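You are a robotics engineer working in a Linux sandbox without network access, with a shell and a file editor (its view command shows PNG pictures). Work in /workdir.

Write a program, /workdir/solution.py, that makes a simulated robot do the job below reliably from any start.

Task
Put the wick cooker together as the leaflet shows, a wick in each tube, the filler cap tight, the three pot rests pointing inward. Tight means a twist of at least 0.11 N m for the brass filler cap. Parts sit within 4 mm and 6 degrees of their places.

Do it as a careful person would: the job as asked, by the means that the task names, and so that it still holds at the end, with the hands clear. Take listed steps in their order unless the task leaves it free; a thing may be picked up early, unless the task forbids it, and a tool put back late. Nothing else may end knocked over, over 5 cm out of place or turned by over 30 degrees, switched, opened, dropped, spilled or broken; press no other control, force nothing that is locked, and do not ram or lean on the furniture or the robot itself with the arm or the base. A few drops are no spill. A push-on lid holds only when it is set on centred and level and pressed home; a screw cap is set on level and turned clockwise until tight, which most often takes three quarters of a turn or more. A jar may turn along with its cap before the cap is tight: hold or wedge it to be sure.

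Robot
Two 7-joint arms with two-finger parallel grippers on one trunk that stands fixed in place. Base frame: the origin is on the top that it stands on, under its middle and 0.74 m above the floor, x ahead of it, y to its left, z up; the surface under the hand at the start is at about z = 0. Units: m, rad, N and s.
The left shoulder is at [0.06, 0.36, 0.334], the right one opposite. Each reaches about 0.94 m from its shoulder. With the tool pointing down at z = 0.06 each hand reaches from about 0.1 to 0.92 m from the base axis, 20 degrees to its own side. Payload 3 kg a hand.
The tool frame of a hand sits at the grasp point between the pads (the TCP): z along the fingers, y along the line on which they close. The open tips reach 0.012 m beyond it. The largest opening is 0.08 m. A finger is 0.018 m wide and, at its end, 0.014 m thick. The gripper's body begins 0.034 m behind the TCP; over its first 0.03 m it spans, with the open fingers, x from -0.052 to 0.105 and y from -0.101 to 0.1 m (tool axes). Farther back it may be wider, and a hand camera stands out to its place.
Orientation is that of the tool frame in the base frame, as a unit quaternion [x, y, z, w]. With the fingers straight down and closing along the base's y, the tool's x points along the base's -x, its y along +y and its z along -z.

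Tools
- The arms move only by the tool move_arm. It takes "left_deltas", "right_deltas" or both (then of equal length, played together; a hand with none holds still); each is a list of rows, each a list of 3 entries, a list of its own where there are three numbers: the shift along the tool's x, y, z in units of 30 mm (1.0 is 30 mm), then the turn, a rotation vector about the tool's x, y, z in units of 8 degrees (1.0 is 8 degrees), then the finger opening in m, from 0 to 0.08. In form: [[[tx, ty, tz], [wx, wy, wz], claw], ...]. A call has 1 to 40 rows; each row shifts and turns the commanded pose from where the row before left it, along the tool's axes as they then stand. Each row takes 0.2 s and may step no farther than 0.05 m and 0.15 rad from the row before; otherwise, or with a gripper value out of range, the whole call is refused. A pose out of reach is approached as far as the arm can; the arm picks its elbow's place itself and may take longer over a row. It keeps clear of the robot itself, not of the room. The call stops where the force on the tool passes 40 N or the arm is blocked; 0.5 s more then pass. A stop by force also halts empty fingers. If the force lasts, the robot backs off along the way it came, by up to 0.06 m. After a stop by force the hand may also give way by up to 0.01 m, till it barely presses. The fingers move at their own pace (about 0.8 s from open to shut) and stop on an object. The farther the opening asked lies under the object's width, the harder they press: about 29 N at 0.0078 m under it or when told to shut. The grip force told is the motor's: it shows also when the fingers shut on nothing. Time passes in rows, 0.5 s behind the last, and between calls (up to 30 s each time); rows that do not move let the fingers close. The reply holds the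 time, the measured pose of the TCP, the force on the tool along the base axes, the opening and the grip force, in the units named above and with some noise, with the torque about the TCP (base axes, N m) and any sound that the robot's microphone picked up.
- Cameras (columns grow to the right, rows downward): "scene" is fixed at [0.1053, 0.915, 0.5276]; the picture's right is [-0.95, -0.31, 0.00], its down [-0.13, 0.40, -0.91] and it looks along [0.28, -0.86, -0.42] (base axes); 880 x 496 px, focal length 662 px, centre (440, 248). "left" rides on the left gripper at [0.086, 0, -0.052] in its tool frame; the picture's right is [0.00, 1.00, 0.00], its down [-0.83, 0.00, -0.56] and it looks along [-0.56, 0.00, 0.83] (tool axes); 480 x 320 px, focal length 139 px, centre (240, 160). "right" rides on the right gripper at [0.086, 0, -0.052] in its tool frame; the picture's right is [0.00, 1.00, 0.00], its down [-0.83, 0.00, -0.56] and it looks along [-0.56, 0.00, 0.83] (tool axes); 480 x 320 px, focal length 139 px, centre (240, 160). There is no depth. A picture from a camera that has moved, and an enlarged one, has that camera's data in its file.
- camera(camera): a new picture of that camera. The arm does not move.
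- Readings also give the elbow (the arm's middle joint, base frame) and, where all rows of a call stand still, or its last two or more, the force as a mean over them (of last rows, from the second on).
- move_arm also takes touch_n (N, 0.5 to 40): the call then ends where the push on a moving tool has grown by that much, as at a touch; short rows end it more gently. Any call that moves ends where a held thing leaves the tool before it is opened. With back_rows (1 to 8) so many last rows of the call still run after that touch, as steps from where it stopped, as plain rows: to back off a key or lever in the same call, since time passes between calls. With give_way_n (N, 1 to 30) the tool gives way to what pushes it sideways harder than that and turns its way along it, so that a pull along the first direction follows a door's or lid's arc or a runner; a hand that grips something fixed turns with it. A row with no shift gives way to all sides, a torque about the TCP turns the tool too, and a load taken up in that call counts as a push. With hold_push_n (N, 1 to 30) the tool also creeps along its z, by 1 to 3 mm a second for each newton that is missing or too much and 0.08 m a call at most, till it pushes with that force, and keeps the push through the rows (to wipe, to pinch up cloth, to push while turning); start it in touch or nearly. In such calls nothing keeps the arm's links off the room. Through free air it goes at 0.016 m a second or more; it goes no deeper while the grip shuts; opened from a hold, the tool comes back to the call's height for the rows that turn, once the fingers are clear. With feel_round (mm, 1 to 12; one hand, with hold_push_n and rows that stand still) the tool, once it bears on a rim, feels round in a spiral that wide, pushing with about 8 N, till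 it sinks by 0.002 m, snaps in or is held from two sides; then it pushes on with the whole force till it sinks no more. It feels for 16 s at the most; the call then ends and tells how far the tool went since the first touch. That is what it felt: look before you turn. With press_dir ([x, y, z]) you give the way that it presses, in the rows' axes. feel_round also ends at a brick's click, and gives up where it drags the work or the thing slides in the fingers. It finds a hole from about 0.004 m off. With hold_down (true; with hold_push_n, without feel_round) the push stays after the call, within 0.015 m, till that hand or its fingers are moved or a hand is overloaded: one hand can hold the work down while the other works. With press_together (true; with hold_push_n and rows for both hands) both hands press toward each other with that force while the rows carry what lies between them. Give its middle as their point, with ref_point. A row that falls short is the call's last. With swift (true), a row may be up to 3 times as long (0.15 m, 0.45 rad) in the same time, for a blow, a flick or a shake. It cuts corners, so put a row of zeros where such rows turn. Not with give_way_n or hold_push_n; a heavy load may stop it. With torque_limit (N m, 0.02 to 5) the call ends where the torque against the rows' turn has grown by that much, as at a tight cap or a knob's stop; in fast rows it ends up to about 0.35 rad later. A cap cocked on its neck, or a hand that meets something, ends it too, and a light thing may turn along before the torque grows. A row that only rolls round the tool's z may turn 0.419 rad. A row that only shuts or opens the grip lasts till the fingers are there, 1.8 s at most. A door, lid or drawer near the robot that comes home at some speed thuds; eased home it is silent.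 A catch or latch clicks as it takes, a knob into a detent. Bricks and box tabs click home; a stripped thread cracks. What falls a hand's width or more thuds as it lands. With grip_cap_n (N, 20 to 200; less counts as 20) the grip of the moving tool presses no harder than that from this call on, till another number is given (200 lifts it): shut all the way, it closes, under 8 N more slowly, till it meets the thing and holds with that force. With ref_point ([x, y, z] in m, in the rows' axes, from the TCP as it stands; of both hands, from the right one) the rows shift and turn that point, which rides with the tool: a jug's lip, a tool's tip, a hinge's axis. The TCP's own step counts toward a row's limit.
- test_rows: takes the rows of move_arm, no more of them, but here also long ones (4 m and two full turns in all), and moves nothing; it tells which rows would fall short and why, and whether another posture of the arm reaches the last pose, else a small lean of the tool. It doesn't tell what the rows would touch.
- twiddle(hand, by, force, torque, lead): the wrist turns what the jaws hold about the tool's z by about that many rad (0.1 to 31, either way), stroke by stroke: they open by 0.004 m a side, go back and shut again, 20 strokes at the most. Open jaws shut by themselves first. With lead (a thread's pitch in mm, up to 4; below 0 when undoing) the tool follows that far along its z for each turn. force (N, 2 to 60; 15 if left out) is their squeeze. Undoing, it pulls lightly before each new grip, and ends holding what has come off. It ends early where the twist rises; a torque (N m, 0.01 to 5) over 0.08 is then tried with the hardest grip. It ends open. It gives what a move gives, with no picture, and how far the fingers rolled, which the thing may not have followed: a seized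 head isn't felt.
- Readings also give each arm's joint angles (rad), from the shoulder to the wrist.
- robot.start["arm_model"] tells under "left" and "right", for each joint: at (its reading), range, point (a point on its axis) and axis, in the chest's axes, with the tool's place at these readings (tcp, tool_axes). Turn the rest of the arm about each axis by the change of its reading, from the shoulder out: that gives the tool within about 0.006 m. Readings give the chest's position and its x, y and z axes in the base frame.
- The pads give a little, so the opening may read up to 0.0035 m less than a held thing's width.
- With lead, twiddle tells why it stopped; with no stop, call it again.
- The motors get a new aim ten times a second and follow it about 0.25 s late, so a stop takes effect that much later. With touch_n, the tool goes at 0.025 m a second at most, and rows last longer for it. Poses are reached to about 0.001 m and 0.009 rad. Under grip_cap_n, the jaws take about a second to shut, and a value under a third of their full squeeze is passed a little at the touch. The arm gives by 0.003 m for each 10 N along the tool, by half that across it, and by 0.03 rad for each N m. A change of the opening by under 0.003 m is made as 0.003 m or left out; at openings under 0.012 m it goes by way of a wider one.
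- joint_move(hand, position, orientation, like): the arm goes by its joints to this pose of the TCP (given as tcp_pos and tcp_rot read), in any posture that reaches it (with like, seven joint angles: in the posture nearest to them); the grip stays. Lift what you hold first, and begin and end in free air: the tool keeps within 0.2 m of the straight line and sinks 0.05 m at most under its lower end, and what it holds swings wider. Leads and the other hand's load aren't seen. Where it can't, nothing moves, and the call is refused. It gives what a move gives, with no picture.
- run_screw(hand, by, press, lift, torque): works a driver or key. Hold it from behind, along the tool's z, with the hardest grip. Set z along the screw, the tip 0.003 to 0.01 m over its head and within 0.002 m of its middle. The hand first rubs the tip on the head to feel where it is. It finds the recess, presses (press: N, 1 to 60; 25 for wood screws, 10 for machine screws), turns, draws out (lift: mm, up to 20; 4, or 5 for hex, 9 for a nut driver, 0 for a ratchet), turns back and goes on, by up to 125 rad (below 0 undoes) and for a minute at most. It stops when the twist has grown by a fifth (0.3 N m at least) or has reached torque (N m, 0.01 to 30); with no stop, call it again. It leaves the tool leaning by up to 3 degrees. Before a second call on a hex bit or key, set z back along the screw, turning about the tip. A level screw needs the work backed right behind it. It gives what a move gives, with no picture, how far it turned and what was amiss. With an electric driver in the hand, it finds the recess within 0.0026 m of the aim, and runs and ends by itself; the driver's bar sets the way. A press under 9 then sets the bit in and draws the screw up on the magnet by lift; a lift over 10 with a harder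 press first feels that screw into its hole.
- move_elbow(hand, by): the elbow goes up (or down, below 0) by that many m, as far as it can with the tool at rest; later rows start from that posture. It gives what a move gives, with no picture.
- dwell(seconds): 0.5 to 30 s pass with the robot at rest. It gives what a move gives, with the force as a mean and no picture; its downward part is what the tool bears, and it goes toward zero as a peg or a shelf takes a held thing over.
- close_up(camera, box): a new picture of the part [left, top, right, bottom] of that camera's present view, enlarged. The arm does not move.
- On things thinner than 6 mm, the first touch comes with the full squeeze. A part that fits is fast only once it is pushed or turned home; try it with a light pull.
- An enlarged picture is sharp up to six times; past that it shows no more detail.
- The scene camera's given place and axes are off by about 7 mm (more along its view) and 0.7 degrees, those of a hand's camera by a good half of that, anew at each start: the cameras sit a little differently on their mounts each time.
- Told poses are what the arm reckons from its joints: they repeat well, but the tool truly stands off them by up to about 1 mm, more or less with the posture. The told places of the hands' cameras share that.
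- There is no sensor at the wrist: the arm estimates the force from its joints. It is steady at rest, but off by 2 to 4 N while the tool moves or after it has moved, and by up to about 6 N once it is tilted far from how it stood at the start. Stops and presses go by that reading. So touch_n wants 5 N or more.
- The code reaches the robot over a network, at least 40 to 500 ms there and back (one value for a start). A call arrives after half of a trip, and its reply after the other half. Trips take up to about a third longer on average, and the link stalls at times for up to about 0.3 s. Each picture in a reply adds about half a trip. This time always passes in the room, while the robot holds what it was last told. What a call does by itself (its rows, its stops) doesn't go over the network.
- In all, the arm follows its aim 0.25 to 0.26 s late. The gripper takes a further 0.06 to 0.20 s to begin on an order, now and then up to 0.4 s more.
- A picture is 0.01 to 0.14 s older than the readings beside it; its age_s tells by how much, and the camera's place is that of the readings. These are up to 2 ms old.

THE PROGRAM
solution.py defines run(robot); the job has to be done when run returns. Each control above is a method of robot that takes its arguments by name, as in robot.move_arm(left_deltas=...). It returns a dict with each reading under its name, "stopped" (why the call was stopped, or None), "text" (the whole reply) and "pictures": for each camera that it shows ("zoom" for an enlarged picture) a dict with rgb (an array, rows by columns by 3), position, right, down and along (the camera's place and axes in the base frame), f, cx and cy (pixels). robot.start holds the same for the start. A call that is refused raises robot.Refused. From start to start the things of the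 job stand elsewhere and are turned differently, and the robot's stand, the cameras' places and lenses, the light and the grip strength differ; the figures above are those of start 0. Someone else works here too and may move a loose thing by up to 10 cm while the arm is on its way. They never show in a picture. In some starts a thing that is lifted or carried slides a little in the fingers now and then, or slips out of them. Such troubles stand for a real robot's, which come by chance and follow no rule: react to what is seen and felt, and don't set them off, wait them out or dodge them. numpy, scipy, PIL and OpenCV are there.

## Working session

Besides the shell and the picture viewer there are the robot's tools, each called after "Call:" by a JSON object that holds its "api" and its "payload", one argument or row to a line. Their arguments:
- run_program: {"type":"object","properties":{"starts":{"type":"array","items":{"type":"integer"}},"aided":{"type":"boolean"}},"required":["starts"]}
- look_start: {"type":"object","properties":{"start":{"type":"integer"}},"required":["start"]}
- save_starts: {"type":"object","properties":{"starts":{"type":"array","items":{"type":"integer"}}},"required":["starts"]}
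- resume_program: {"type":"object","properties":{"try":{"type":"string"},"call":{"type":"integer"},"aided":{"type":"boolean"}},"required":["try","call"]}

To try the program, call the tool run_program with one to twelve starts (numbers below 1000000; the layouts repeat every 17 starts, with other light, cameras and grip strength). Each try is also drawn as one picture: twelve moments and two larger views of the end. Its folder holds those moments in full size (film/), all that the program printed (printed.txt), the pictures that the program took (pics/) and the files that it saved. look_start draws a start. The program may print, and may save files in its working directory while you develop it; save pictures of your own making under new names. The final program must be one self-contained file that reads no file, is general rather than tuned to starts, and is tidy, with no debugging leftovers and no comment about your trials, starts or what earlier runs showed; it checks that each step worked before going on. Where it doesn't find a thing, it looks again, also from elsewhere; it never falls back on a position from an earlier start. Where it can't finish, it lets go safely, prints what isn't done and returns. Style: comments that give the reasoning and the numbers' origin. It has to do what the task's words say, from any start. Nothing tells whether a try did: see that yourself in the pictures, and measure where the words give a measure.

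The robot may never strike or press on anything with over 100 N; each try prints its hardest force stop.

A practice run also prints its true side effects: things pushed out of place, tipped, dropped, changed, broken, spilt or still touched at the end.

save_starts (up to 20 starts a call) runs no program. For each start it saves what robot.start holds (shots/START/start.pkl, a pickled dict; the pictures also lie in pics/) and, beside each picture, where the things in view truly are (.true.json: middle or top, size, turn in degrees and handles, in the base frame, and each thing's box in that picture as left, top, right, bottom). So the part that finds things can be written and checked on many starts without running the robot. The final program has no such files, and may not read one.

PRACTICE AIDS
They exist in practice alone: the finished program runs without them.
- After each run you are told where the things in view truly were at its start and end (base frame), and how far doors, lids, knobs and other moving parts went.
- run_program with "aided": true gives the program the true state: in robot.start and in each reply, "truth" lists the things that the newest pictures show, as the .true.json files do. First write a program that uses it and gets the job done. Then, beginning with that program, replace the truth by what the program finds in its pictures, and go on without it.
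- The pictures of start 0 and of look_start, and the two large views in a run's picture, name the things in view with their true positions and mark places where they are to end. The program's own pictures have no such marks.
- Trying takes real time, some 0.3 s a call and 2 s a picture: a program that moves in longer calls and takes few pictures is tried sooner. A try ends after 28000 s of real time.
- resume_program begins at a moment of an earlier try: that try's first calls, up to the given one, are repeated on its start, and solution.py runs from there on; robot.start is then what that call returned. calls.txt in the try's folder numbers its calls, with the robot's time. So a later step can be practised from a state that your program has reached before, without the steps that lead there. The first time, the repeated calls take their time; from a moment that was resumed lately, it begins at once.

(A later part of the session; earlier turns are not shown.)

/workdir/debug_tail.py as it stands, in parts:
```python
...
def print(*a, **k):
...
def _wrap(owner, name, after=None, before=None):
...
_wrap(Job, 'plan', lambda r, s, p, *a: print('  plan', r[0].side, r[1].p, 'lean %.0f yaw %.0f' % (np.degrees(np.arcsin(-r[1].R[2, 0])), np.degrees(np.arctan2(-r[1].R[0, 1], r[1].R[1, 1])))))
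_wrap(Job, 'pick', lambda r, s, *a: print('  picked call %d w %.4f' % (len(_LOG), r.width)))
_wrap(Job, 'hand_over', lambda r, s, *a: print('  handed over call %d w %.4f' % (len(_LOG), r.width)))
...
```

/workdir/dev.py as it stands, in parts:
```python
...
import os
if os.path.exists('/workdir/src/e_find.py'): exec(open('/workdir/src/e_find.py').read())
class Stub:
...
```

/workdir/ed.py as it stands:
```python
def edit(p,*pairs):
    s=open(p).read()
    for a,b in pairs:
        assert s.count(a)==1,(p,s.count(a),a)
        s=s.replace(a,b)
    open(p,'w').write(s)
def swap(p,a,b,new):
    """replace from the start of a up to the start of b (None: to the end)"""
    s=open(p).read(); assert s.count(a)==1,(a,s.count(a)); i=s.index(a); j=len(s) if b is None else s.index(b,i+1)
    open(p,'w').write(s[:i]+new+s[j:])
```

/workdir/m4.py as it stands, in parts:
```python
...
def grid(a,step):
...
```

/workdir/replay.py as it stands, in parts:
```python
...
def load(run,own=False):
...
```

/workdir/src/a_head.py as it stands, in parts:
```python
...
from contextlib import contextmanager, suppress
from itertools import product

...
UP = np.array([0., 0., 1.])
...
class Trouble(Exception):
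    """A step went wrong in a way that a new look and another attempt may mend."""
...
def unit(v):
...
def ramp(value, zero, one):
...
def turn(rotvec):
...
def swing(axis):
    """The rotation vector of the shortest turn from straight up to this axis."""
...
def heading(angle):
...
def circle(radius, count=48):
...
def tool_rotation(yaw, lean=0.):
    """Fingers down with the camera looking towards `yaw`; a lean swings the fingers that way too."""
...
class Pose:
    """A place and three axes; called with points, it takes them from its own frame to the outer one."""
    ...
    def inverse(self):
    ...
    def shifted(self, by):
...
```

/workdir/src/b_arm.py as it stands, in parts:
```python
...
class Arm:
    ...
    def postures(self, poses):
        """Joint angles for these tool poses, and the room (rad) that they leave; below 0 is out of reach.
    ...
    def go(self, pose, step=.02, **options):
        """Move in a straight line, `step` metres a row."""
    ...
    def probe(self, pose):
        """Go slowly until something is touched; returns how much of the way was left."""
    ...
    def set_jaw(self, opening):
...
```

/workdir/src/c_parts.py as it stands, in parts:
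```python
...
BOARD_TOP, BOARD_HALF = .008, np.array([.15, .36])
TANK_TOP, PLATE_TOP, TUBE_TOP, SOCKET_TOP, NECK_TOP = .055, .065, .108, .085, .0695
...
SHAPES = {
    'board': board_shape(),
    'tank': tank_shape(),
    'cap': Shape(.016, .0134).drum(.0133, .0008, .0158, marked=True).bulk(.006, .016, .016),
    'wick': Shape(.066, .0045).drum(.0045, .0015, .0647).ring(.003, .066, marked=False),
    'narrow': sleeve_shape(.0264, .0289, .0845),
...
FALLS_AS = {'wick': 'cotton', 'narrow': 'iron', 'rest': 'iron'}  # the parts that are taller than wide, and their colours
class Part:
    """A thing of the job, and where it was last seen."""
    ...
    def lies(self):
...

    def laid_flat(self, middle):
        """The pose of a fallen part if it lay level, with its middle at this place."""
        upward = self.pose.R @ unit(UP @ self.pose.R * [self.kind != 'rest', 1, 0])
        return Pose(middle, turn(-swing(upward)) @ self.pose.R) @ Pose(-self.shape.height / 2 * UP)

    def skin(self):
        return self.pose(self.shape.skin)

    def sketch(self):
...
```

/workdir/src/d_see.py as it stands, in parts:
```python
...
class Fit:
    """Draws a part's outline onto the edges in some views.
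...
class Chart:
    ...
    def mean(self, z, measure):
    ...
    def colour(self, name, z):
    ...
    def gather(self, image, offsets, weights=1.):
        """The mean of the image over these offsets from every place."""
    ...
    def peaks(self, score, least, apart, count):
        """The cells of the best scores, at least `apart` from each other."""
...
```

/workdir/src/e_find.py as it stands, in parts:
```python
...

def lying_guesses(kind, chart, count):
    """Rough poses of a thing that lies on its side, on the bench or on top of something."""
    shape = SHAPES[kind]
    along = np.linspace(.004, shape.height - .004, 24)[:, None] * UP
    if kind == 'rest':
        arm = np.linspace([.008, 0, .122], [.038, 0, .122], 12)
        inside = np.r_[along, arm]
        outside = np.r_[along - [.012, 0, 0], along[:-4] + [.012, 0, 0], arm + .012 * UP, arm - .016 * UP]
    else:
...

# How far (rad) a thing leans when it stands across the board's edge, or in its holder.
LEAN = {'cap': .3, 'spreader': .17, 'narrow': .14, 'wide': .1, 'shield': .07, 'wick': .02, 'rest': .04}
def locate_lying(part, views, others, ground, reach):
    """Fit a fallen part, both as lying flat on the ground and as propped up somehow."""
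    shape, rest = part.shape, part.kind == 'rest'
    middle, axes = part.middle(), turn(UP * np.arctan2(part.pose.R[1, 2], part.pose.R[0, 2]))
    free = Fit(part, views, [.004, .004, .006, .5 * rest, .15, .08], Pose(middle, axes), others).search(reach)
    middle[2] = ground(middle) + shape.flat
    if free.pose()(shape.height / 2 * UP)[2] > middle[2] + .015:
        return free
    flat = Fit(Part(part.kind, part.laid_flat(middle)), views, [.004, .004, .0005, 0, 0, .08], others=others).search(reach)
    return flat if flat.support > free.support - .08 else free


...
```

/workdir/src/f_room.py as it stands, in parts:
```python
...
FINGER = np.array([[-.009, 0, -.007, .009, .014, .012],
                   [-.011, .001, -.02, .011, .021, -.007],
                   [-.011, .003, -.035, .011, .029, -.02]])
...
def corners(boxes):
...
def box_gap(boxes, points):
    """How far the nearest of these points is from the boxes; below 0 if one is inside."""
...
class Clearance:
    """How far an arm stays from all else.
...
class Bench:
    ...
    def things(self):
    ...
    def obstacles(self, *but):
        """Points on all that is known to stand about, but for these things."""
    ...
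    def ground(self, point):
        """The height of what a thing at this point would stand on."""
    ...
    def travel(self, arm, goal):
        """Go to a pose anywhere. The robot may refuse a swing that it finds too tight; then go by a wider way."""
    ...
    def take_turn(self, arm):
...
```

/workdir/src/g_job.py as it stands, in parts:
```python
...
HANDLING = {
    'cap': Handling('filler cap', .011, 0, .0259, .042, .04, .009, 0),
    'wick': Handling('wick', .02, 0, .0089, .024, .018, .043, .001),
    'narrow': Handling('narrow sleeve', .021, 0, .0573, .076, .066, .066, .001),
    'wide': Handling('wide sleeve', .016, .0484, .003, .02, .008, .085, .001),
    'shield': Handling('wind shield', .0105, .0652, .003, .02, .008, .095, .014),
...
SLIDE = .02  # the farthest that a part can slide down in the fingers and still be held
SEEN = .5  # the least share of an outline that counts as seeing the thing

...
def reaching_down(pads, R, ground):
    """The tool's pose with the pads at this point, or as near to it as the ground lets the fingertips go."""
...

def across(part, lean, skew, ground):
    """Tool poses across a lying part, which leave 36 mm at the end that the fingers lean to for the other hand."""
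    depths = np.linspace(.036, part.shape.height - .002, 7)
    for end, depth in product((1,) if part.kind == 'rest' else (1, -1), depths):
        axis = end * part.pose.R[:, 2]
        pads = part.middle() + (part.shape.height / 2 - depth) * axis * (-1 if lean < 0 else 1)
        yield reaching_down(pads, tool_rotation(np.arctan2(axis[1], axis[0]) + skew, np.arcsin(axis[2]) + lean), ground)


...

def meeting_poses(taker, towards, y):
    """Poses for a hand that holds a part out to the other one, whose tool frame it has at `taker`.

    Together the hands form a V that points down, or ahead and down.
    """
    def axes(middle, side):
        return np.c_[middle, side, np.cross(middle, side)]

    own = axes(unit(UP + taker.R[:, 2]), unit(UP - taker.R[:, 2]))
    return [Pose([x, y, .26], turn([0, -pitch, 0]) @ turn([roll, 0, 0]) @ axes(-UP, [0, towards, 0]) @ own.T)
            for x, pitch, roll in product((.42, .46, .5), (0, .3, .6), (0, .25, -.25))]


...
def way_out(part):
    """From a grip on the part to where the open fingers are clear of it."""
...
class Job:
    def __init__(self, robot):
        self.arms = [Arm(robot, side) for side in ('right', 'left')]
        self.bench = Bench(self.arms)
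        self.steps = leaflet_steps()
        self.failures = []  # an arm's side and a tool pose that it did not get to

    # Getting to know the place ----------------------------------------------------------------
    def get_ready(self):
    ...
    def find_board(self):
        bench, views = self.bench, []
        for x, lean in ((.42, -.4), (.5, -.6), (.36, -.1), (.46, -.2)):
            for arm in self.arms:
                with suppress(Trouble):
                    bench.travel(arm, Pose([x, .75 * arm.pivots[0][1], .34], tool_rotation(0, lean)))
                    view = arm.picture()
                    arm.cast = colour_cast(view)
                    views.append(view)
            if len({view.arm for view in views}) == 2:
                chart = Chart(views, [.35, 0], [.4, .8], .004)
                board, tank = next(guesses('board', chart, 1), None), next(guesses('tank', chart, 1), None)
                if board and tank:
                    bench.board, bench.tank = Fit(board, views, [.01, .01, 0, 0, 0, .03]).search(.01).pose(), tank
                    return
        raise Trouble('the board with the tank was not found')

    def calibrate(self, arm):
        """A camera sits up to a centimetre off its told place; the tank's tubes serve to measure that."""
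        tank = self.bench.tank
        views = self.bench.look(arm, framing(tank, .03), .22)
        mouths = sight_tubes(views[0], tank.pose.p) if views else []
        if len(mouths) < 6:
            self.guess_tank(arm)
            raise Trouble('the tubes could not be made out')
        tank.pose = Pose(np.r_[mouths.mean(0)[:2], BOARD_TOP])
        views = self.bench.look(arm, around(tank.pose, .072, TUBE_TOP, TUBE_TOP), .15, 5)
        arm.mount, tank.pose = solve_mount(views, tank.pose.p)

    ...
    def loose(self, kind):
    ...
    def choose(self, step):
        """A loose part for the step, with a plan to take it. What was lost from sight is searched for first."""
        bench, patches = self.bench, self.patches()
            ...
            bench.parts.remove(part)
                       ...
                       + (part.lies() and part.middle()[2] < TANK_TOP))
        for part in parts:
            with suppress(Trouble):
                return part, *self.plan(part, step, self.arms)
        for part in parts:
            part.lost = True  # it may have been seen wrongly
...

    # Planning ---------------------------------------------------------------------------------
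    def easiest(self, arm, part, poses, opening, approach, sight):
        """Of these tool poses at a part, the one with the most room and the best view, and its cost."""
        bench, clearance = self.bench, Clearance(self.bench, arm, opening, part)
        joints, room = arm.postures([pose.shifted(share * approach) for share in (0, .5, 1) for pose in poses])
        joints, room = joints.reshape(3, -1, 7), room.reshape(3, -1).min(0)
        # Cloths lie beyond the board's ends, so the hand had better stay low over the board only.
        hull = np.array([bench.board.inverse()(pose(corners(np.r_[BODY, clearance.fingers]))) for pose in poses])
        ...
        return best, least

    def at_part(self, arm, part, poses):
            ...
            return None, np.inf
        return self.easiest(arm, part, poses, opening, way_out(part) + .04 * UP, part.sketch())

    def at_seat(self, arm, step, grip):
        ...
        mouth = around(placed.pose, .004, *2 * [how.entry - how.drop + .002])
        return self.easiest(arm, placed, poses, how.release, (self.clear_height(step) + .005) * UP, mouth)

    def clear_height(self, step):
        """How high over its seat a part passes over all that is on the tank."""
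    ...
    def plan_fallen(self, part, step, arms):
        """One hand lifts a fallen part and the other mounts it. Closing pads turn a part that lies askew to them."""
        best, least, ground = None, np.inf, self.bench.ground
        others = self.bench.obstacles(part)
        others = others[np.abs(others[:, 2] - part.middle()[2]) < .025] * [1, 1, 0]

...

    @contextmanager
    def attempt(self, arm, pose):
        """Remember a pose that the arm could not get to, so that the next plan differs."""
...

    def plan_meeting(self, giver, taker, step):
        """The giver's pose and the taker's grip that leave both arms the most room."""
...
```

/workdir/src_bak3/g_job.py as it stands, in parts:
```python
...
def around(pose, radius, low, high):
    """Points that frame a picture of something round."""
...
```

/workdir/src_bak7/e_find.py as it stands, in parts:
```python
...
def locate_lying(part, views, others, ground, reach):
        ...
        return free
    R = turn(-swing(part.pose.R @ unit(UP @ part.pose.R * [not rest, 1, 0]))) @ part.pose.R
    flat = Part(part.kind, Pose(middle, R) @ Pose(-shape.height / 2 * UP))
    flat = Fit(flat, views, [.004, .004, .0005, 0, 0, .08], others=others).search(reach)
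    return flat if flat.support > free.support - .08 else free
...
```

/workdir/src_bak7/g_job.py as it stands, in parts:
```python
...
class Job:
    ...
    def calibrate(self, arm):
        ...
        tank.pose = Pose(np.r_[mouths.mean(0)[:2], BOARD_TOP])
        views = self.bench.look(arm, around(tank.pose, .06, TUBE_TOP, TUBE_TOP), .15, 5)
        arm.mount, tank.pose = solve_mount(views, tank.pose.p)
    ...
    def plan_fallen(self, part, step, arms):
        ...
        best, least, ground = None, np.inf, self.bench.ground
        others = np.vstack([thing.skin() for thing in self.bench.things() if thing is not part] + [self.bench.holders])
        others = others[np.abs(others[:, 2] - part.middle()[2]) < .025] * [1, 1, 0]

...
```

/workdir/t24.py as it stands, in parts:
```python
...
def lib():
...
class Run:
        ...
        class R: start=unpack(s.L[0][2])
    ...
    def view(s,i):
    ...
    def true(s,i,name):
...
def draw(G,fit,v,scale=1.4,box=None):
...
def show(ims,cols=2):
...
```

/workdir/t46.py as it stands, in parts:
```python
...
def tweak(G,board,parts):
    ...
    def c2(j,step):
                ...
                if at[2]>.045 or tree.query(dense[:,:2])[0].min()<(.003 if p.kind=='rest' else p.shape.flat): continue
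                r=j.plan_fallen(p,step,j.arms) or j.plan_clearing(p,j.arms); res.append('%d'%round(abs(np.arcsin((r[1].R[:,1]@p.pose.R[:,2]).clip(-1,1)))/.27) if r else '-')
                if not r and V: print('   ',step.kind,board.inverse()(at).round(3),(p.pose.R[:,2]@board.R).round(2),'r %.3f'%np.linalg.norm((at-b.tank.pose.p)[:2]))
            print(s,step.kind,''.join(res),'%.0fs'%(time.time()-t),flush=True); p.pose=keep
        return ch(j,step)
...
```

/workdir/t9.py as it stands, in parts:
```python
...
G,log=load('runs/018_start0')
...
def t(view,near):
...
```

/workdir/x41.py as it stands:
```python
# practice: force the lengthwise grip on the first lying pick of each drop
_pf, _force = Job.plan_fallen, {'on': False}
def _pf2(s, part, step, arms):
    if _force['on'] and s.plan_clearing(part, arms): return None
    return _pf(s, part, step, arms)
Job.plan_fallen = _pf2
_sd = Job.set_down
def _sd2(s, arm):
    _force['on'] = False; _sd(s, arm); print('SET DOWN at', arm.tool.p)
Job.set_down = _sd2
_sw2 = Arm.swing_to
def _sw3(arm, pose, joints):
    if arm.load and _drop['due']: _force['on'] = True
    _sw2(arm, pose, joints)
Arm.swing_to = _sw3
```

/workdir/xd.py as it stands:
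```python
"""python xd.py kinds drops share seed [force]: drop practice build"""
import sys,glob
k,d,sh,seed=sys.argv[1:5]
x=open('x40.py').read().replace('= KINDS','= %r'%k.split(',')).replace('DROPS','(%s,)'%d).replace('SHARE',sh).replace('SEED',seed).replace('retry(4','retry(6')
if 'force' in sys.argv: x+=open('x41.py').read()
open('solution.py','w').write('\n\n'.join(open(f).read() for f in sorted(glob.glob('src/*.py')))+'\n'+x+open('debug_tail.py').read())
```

```bash
cd /workdir; cp -r src src_bak8_lengthwise; cp src_bak7/g_job.py src/g_job.py; python - <<'E'
from ed import *
edit('src/g_job.py',('around(tank.pose, .06, TUBE_TOP, TUBE_TOP), .15, 5)','around(tank.pose, .072, TUBE_TOP, TUBE_TOP), .15, 5)'),
('''        others = np.vstack([thing.skin() for thing in self.bench.things() if thing is not part] + [self.bench.holders])
''','''        others = self.bench.obstacles(part)
'''))
swap('src/c_parts.py','    def laid_flat','    def skin(self)','')
edit('src/e_find.py',
('''    flat = Fit(Part(part.kind, part.laid_flat(middle)), views,''','''    R = turn(-swing(part.pose.R @ unit(UP @ part.pose.R * [not rest, 1, 0]))) @ part.pose.R
    flat = Part(part.kind, Pose(middle, R) @ Pose(-shape.height / 2 * UP))
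    flat = Fit(flat, views,'''))
swap('src/e_find.py','def lying_guesses','# How far (rad) a thing leans','''def lying_postures(kind):
    """The ways that a part comes to lie: the slope of its axis, the height of its middle, its roll about the axis."""
    shape = SHAPES[kind]
    level = [(0, shape.flat + z) for z in np.arange(0, .08, .008)]
    propped = [(slope, shape.flat + BOARD_TOP + shape.height / 2 * abs(np.sin(slope)))
               for slope in (.3, .55, .8, -.3, -.55, -.8)]
    if kind != 'rest':
        return [(slope, z, 0) for slope, z in level + propped]
    # A rest lies on either face, with its arm up on something, or on edge, on its foot and its arm's tip.
    return ([(slope, z, roll) for slope, z in level + propped for roll in (0, np.pi)]
            + [(0, BOARD_TOP + .006, roll) for roll in np.radians([45, 90, 135])] + [(.3, BOARD_TOP + .025, -np.pi / 2)])


def lying_guesses(kind, chart, count):
    """Rough poses of a thing that lies on its side, on the bench or on top of something."""
    shape, rest = SHAPES[kind], kind == 'rest'
    half = shape.height / 2
    along, aside = np.linspace(.004 - half, half - .004, 24)[:, None] * UP, np.array([shape.girth / 2, 0, 0])
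    flanks = np.vstack([along[:20 if rest else 24] + side * (aside + [.005, 0, 0]) for side in (1, -1)])
    images = [chart.colour(FALLS_AS[kind], shape.flat + z)**2 for z in np.arange(0, .12, .008)]
    score, best, poses = np.zeros(chart.grid.shape[:2]), np.zeros(chart.grid.shape[:2], int), []
    for (slope, z, roll), yaw in product(lying_postures(kind), np.radians(np.arange(0, 360 if rest else 180, 9))):
        if rest:
            arm = np.linspace(.008, .038, 12)[:, None] * heading(roll) + (half - .006) * UP
            inside, outside = np.r_[along, arm], np.r_[flanks, arm + .012 * UP, arm - .016 * UP]
        else:
            inside = np.r_[along + .4 * aside, along - .4 * aside]
            outside = np.vstack([flanks] + [(half + .007) * UP, -(half + .007) * UP] * 8)
        pose = Pose(z * UP, turn(UP * yaw) @ turn([np.pi / 2 - slope, 0, 0]))
        points = pose(np.r_[inside, outside])
        weights = np.r_[np.full(len(inside), 1 / len(inside)), np.full(len(outside), -1 / len(outside))]
        levels = np.clip(np.round((points[:, 2] - shape.flat) / .008).astype(int), 0, len(images) - 1)
        match = sum(chart.gather(images[level], points[on], weights[on] * on.sum())
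                    for level in set(levels) for on in [levels == level])
        score, best = np.maximum(score, match), np.where(match > score, len(poses), best)
        poses.append(pose @ Pose(-half * UP, turn(UP * roll)))
    for cell in chart.peaks(score, .3, .025, count):
        yield Part(kind, poses[best[cell]].shifted(chart.grid[cell]))


''')
E
cat > t66.py <<'E'
"""python t66.py RUN:START kind i,j,k ... : fallen guesses and fits in recorded scan views"""
from t24 import *
import time
G=lib(); Pose,Part=G['Pose'],G['Part']; r=Run(G,sys.argv[1]); kind=sys.argv[2]; ims=[]
NAME={'wick':'cotton wick','rest':'pot rest','narrow':'narrow'}
for a in sys.argv[3:]:
    views=[r.view(int(i)) for i in a.split(',')]; ts=[t for v in views for t in r.true(v.n,NAME[kind]) if t['tilt']>25]
    t0=time.time(); ch=G['Chart'](views,np.array(ts[0]['centre'])*[1,1,0],.2); print(a,{(tuple(t['centre']),t['tilt']) for t in ts})
    tk=[t for v in views for t in r.true(v.n,'tank')][0]; tank=Part('tank',Pose(np.array(tk['centre'])*[1,1,0]+[0,0,.008],G['turn'](G['UP']*np.radians(tk['yaw']-90))))
    fits=[]
    for g in G['lying_guesses'](kind,ch,4):
        f=G['locate'](g,views,[tank],lambda p:.008); P=f.pose(); fits.append(f)
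        print('   sup %.2f'%f.support,(1000*P([.017*(kind=='rest'),0,G['SHAPES'][kind].height/2])).round(),'up',P.R[2],'guess up',g.pose.R[2])
    print('   %.0fs'%(time.time()-t0)); f=max(fits,key=lambda f:f.support); ims+=[draw(G,f,v,.85) for v in views]
show(ims,3)
E
python - <<'E'
import pickle
for n,a,b in (('041_start4',164,245),('041_start1',99,170)):
    L=pickle.load(open('/workdir/runs/%s/log.pkl'%n,'rb')); print([i for i in range(a,b) if not isinstance(L[i][2],str) and L[i][2].get('pictures')])
E
```

```text
[166, 169, 171, 173, 176, 179, 184, 185, 186, 187, 190, 191, 192, 193, 196, 199, 201, 204, 207, 215, 217, 221, 223, 226, 228, 230, 232, 234, 236, 238, 240, 242, 244]
[101, 104, 106, 110, 113, 115, 117, 121, 124, 129, 130, 131, 132, 137, 142, 145, 148, 156, 158, 162, 166, 168]
```

```bash
cd /workdir; export OMP_NUM_THREADS=1 OPENBLAS_NUM_THREADS=1; (python t66.py 041:1 rest 156,158,162 > v/o2.txt 2>&1 ; python t66.py 041:1 wick 101,104,106 >> v/o2.txt 2>&1) & python t66.py 041:4 rest 166,169,171 215,217,221 230,232,234; wait; cat v/o2.txt
```

```text
166,169,171 {((0.372, -0.12, 0.015), 73)}
   sup 0.88 [ 371. -120.   15.] up [-0.96  0.01  0.29] guess up [-0.96  0.    0.3 ]
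   sup 0.50 [359.  22.  71.] up [-0.02  1.    0.05] guess up [0. 1. 0.]
   sup 0.51 [361.  24.  77.] up [ 0.22 -0.96  0.18] guess up [ 0. -1.  0.]
   sup 0.44 [352.   5.  83.] up [0.57 0.81 0.16] guess up [0. 1. 0.]
   13s
215,217,221 {((0.372, -0.12, 0.015), 73), ((0.404, -0.102, 0.015), 73)}
   sup 0.76 [ 377. -122.   15.] up [-0.96  0.04  0.29] guess up [-0.96  0.    0.3 ]
   sup 0.88 [ 404. -101.   17.] up [-0.96 -0.01  0.29] guess up [-0.96  0.    0.3 ]
   sup 0.49 [428. -83.  25.] up [-0.12 -0.95  0.29] guess up [ 0.   -0.96  0.3 ]
   sup 0.37 [508. -95.  17.] up [-0.95  0.03  0.3 ] guess up [-0.96  0.    0.3 ]
   14s
230,232,234 {((0.372, -0.12, 0.015), 73), ((0.404, -0.102, 0.015), 73)}
   sup 0.89 [ 372. -120.   16.] up [-0.96  0.01  0.29] guess up [-0.96  0.    0.3 ]
   sup 0.81 [ 404. -102.   16.] up [-0.96  0.01  0.29] guess up [-0.96  0.    0.3 ]
   sup 0.42 [381.  31.  58.] up [-0.11 -0.99  0.07] guess up [ 0. -1.  0.]
   sup 0.40 [512. -94.  19.] up [-0.92  0.03  0.4 ] guess up [-0.96  0.    0.3 ]
   14s
156,158,162 {((0.363, -0.145, 0.026), 90)}
   sup 0.81 [ 364. -145.   28.] up [ 0.69 -0.73  0.  ] guess up [ 0.71 -0.71  0.  ]
   sup 0.36 [ 309. -133.   49.] up [-0.01  0.86 -0.5 ] guess up [ 0.    0.85 -0.52]
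   sup 0.50 [ 395. -162.   11.] up [ 0. -1. -0.] guess up [ 0. -1.  0.]
   sup 0.50 [ 361. -179.   11.] up [ 0.  1. -0.] guess up [0. 1. 0.]
   16s
101,104,106 {((0.301, -0.129, 0.013), 90)}
   sup 0.70 [ 301. -130.   12.] up [-0.  1. -0.] guess up [0. 1. 0.]
   sup 0.36 [ 279. -126.   12.] up [-0.  1. -0.] guess up [0. 1. 0.]
   sup 0.35 [ 323. -132.   12.] up [-0.  1.  0.] guess up [0. 1. 0.]
   sup 0.45 [ 298. -329.   13.] up [-0.  1. -0.] guess up [0. 1. 0.]
   7s
```

```bash
cd /workdir; python - <<'E'
from ed import *
swap('src/g_job.py','def across','def meeting_poses','''def reaching_down(pads, R, lowest):
    """The tool's pose with the pads at this point, or as near to it as the fingertips may go down."""
    tool = Pose(pads - .004 * R[:, 2], R)
    return tool.shifted(max(lowest - tool(corners(FINGER))[:, 2].min(), 0) * UP)


def across(part, lean, skew, ground):
    """Tool poses across a lying part, which leave 36 mm at the end that the fingers lean to for the other hand."""
    depths = np.linspace(.036, part.shape.height - .004, 7)
    for end, depth in product((1,) if part.kind == 'rest' else (1, -1), depths):
        axis = end * part.pose.R[:, 2]
        R = tool_rotation(np.arctan2(axis[1], axis[0]) + skew, np.arcsin(axis[2]) + lean)
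        pads = part.middle() + (part.shape.height / 2 - depth) * axis * (-1 if lean < 0 else 1)
        yield reaching_down(pads, R, ground(pads) + .0005)


def pushes(part):
    """Ways to push a lying part: a point on its axis, the direction, and its poses after each PUSH_STEP."""
    middle, half, axis = part.middle(), part.shape.height / 2, part.pose.R[:, 2]
    ahead, aside = unit(axis * [1, 1, 0]), unit(np.cross(UP, axis))
    for sign, (way, offset) in product((1, -1), ((ahead, 0), (aside, 0), (aside, .7), (aside, -.7))):
        # A rod's friction resists a turn as if it acted at about half of its half length.
        moment = np.cross(offset * half * ahead, sign * way)
        spin = moment / (.55 * half)**2
        shifts = PUSH_STEP * np.arange(1, 11) / (1 + spin @ moment)
        poses = [Pose(middle + shift * sign * way, turn(shift * spin)) @ Pose(-middle) @ part.pose
                 for shift in shifts if abs(shift * spin[2]) < 1]
        yield middle + offset * half * axis, sign * way, poses


def behind(part, tool, way):
    """The tool's pose, drawn back against the direction of a push till the shut fingers are 4 mm off the part."""
    while box_gap(FINGER, tool.inverse()(part.skin())) < .004:
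        tool = tool.shifted(-.002 * way)
    return tool


''')
edit('src/g_job.py',
('''SEEN = .5 ''','''PUSH_STEP = .008  # less than a holder is wide, so that a foreseen push cannot skip one
SEEN = .5 '''),
('''        self.failures = []  # an arm's side and a tool pose that it did not get to
''','''        self.failures = []  # an arm's side and a tool pose that it did not get to
        self.dice = np.random.default_rng(0)
'''),
('''        for part in parts:
            part.lost = True  # it may have been seen wrongly
        raise Trouble('no %s was found within reach' % step.how.name)
''','''        with suppress(Trouble):
            if parts and parts[-1].lies():
                self.push(parts[-1])
        for part in parts:
            part.lost = True  # pushed, or perhaps seen wrongly
        raise Trouble('no %s was found within reach' % step.how.name)
'''),
('''    def easiest(self, arm, part, poses, opening, approach, sight):
        """Of these tool poses at a part, the one with the most room and the best view, and its cost."""
        bench, clearance = self.bench, Clearance(self.bench, arm, opening, part)
        joints, room = arm.postures([pose.shifted(share * approach) for share in (0, .5, 1) for pose in poses])
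        joints, room = joints.reshape(3, -1, 7), room.reshape(3, -1).min(0)
''','''    def easiest(self, arm, part, poses, opening, ways, sight):
        """Of these tool poses at a part, the one with the most room along `ways` and the best view, and its cost."""
        bench, clearance = self.bench, Clearance(self.bench, arm, opening, part)
        shifts = [np.zeros(3)] + [share * way for way in ways for share in (.5, 1)]
        joints, room = arm.postures([pose.shifted(shift) for shift in shifts for pose in poses])
        joints, room = joints.reshape(len(shifts), -1, 7), room.reshape(len(shifts), -1).min(0)
'''),
('way_out(part) + .04 * UP, part.sketch())','[way_out(part) + .04 * UP], part.sketch())'),
('(self.clear_height(step) + .005) * UP, mouth)','[(self.clear_height(step) + .005) * UP], mouth)'),
('''    @contextmanager
    def attempt''','''    def plan_push(self, part):
        """The arm, the tool's pose and the way of the push that leaves the most room for a palm across the part."""
        bench, half = self.bench, part.shape.height / 2
        others, room = KDTree(bench.obstacles(part)), Clearance(bench, self.arms[0], 0).room
        nearest = min(others.query(part.skin())[0].min() - .001, .006)

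        def crowding(pose):
            bar = np.linspace(-.1, .1, 21)[:, None] * unit(np.cross(UP, pose.R[:, 2])) + .05 * UP
            palms = pose(np.array([.4, 1, 1.6])[:, None] * half * UP)[:, None] + bar
            return ramp(np.minimum(others.query(palms)[0], room(palms)), .035, 0).mean(1).min()

        options = []
        for point, way, poses in pushes(part):
            luck = self.dice.random()  # so that a push that does not help is not repeated for ever
            free = takewhile(lambda pose: others.query(pose(part.shape.skin))[0].min() > nearest, poses)
            options += [(20 * crowding(pose) + luck, point, way, count * PUSH_STEP + .004)
                        for count, pose in enumerate(free, 1) if count > 1]
        best, least = None, np.inf
        for (cost, point, way, length), lean, arm in product(sorted(options, key=lambda option: option[0]),
                                                             (0, .35, -.35), self.arms):
            cost += 2 * abs(lean)
            if cost + 2 < least:
                poses = [behind(part, reaching_down(point, tool_rotation(yaw, lean), bench.ground(point) + .0015), way)
                         for yaw in np.radians(np.arange(0, 360, 15))]
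                pose, at_part = self.easiest(arm, part, poses, 0, [.07 * UP, length * way], part.sketch())
                if cost + at_part < least:
                    best, least = (arm, pose, length * way), cost + at_part
        if not best:
            raise Trouble('there is no room to push the %s' % HANDLING[part.kind].name)
        return best

    @contextmanager
    def attempt'''),
('''    def plan_meeting(self''','''    def push(self, part):
        """Shove a fallen part with the shut fingertips out of a spot where the wide palm has no room."""
        arm, start, way = self.plan_push(part)
        self.bench.take_turn(arm)
        arm.set_jaw(0)
        with self.attempt(arm, start):
            self.bench.travel(arm, start.shifted(.05 * UP))
        if arm.probe(start) < .002:
            arm.probe(start.shifted(way))
        arm.go(arm.aim.shifted(.06 * UP - .002 * unit(way)), .008)

    def plan_meeting(self'''))
edit('src/a_head.py',('import product','import product, takewhile'))
edit('debug_tail.py',("_wrap(Job, 'pick',","_wrap(Job, 'plan_push', lambda r, s, p: print('  push', r[0].side, r[1].p, 'lean %.0f yaw %.0f' % (np.degrees(np.arcsin(-r[1].R[2, 0])), np.degrees(np.arctan2(-r[1].R[0, 1], r[1].R[1, 1]))), 'way', r[2], 'call', len(_LOG)))\n_wrap(Job, 'pick',"))
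swap('t46.py',"                r=j.plan_fallen","            print(s,step.kind","""                if p.kind=='rest' and rng.random()<.4: 
                    p.pose=Pose(at*[1,1,0]+.033*UP,turn(UP*(np.arctan2(board.R[1,0],board.R[0,0])-np.pi/2+rng.normal(0,.3)))@turn([np.pi/2-.3,0,0]))@Pose(-.064*UP,turn(-UP*np.pi/2))
                    if tree.query(p.skin()[:,:2])[0].min()<.003: continue
                d0=(board.inverse()(at).round(3),(p.pose.R[:,2]@board.R).round(2)); tag='-'
                for n in range(4):
                    r=j.plan_fallen(p,step,j.arms)
                    if r: tag=str(n) if n else '.'; break
                    try: arm,st,way=j.plan_push(p)
                    except G['Trouble']: tag='x'; break
                    u=way/np.linalg.norm(way); k=int(round((np.linalg.norm(way)-.004)/.008))
                    pt,w,ps=min([q for q in G['pushes'](p) if q[1]@u>.99],key=lambda q:np.linalg.norm(np.cross(q[0]-st.p,u)[2]))
                    p.pose=ps[min(k,len(ps))-1]
                res.append(tag)
                if tag in '-x' and V: print('   ',step.kind,*d0,tag,flush=True)
""")
E
export OMP_NUM_THREADS=1 OPENBLAS_NUM_THREADS=1; (timeout 570 python t46.py wick,rest v 1 > v/o1.txt 2>&1 & timeout 570 python t46.py wick,rest v 8 > v/o2.txt 2>&1; wait); cat v/o1.txt v/o2.txt | cut -c1-150
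```

```text
    wick [-0.065 -0.155  0.012] [1.   0.01 0.  ] x
    wick [ 0.047 -0.18   0.012] [0.2  0.98 0.  ] x
    wick [-0.025 -0.179  0.012] [-0.47  0.88  0.  ] x
    wick [-0.039 -0.154  0.012] [ 0.98 -0.2   0.  ] x
    wick [-0.08  -0.127  0.012] [-0.91  0.41  0.  ] x
    wick [-0.003 -0.185  0.012] [ 0.76 -0.65  0.  ] x
    wick [-0.072 -0.156  0.012] [-0.64 -0.77  0.  ] x
1 wick ...1x....x.x1..xxx...x.2 415s
    wick [ 0.02  -0.181  0.012] [ 0.75 -0.66  0.  ] x
    wick [-0.088 -0.076  0.012] [ 0.65 -0.76  0.  ] -
8 wick ....x.....1-............ 273s
    rest [ 0.065 -0.189  0.01 ] [-1.    0.02  0.  ] -
    rest [ 0.136 -0.157  0.01 ] [-0.95  0.14  0.3 ] -
```

```bash
cd /workdir; cat > t67.py <<'E'
"""python t67.py S kind x y dx dy [edge]: map of the surroundings and the plan"""
import sys,fake,time,numpy as np,cv2
s=int(sys.argv[1]); kind=sys.argv[2]; x,y,dx,dy=map(float,sys.argv[3:7])
class Done(BaseException): pass
def tweak(G,board,parts):
    Pose,turn,UP,Part=G['Pose'],G['turn'],G['UP'],G['Part']; Job=G['Job']; ch=Job.choose
    def c2(j,step):
        L=j.loose(step.kind); b=j.bench
        if len(L)==1 and step.kind==kind:
            p=L[0]; z=board.R@[dx,dy,0]; z/=np.linalg.norm(z); p.pose=Pose(board([x,y,.008+p.shape.flat]),np.c_[np.cross(UP,z),UP,z])@Pose(-p.shape.height/2*UP)
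            im=np.full((800,900,3),255,np.uint8); px=lambda P:np.c_[450-(P[:,1]-p.middle()[1])*2000,400-(P[:,0]-p.middle()[0])*2000].astype(int)
            O=b.obstacles(p); O=O[np.argsort(O[:,2])]
            for q,zz in zip(px(O),O[:,2]): cv2.circle(im,tuple(map(int,q)),2,(0,160,0) if zz<.05 else (0,140,255) if zz<.08 else (0,0,255),-1)
            for q in px(p.skin()): cv2.circle(im,tuple(map(int,q)),2,(0,0,0),-1)
            for n in range(3):
                r=j.plan_fallen(p,step,j.arms); print('grip',bool(r))
                if r: break
                try: arm,st,way=j.plan_push(p)
                except G['Trouble'] as t: print(t); break
                print(arm.side,st.p,way,st.R[:,2]); u=way/np.linalg.norm(way); k=int(round((np.linalg.norm(way)-.004)/.008))
                pt,w,ps=min([q for q in G['pushes'](p) if q[1]@u>.99],key=lambda q:np.linalg.norm(np.cross(q[0]-st.p,u)[2])); p.pose=ps[min(k,len(ps))-1]
                for q in px(p.skin())+0: pass
            cv2.imwrite('v/m.png',im); raise Done
        return ch(j,step)
    Job.choose=c2
try: fake.dry(s,tweak=tweak)
except Done: pass
E
python t67.py 1 wick -.025 -.179 -.47 .88
```

```text
grip False
there is no room to push the wick
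```

View /workdir/v/m.png

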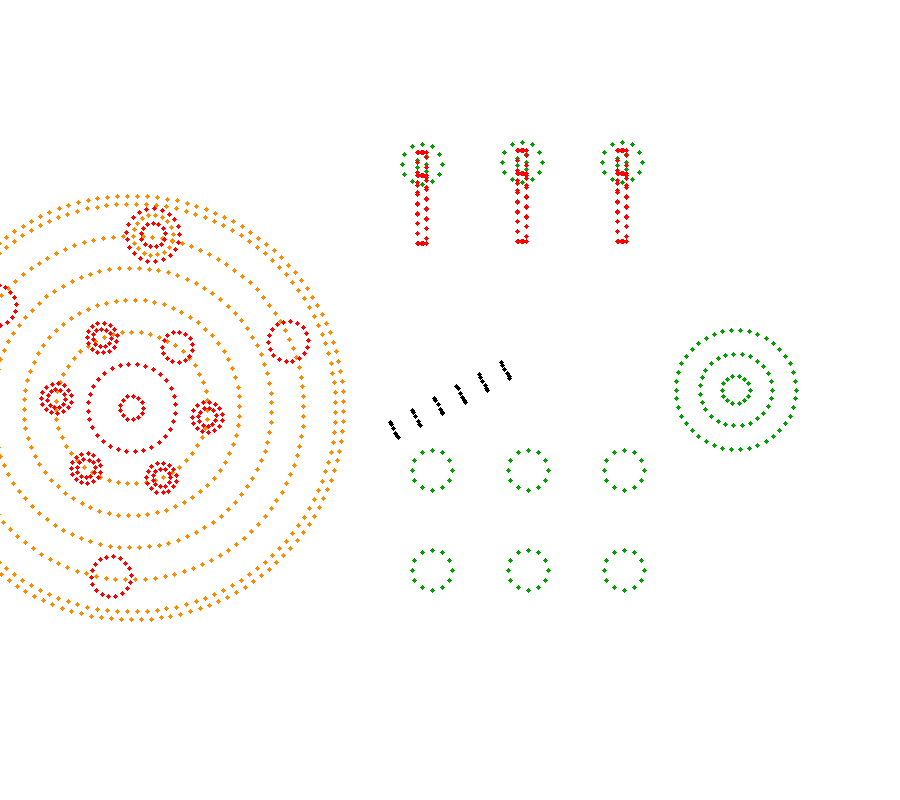

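```bash
cd /workdir && wc -l src/*.py && ls runs | tail -5
```

```text
   105 src/a_head.py
   203 src/b_arm.py
   170 src/c_parts.py
   208 src/d_see.py
   238 src/e_find.py
   251 src/f_room.py
   748 src/g_job.py
  1923 total
040_start34
040_start35
040_start36
041_start1
041_start4
```

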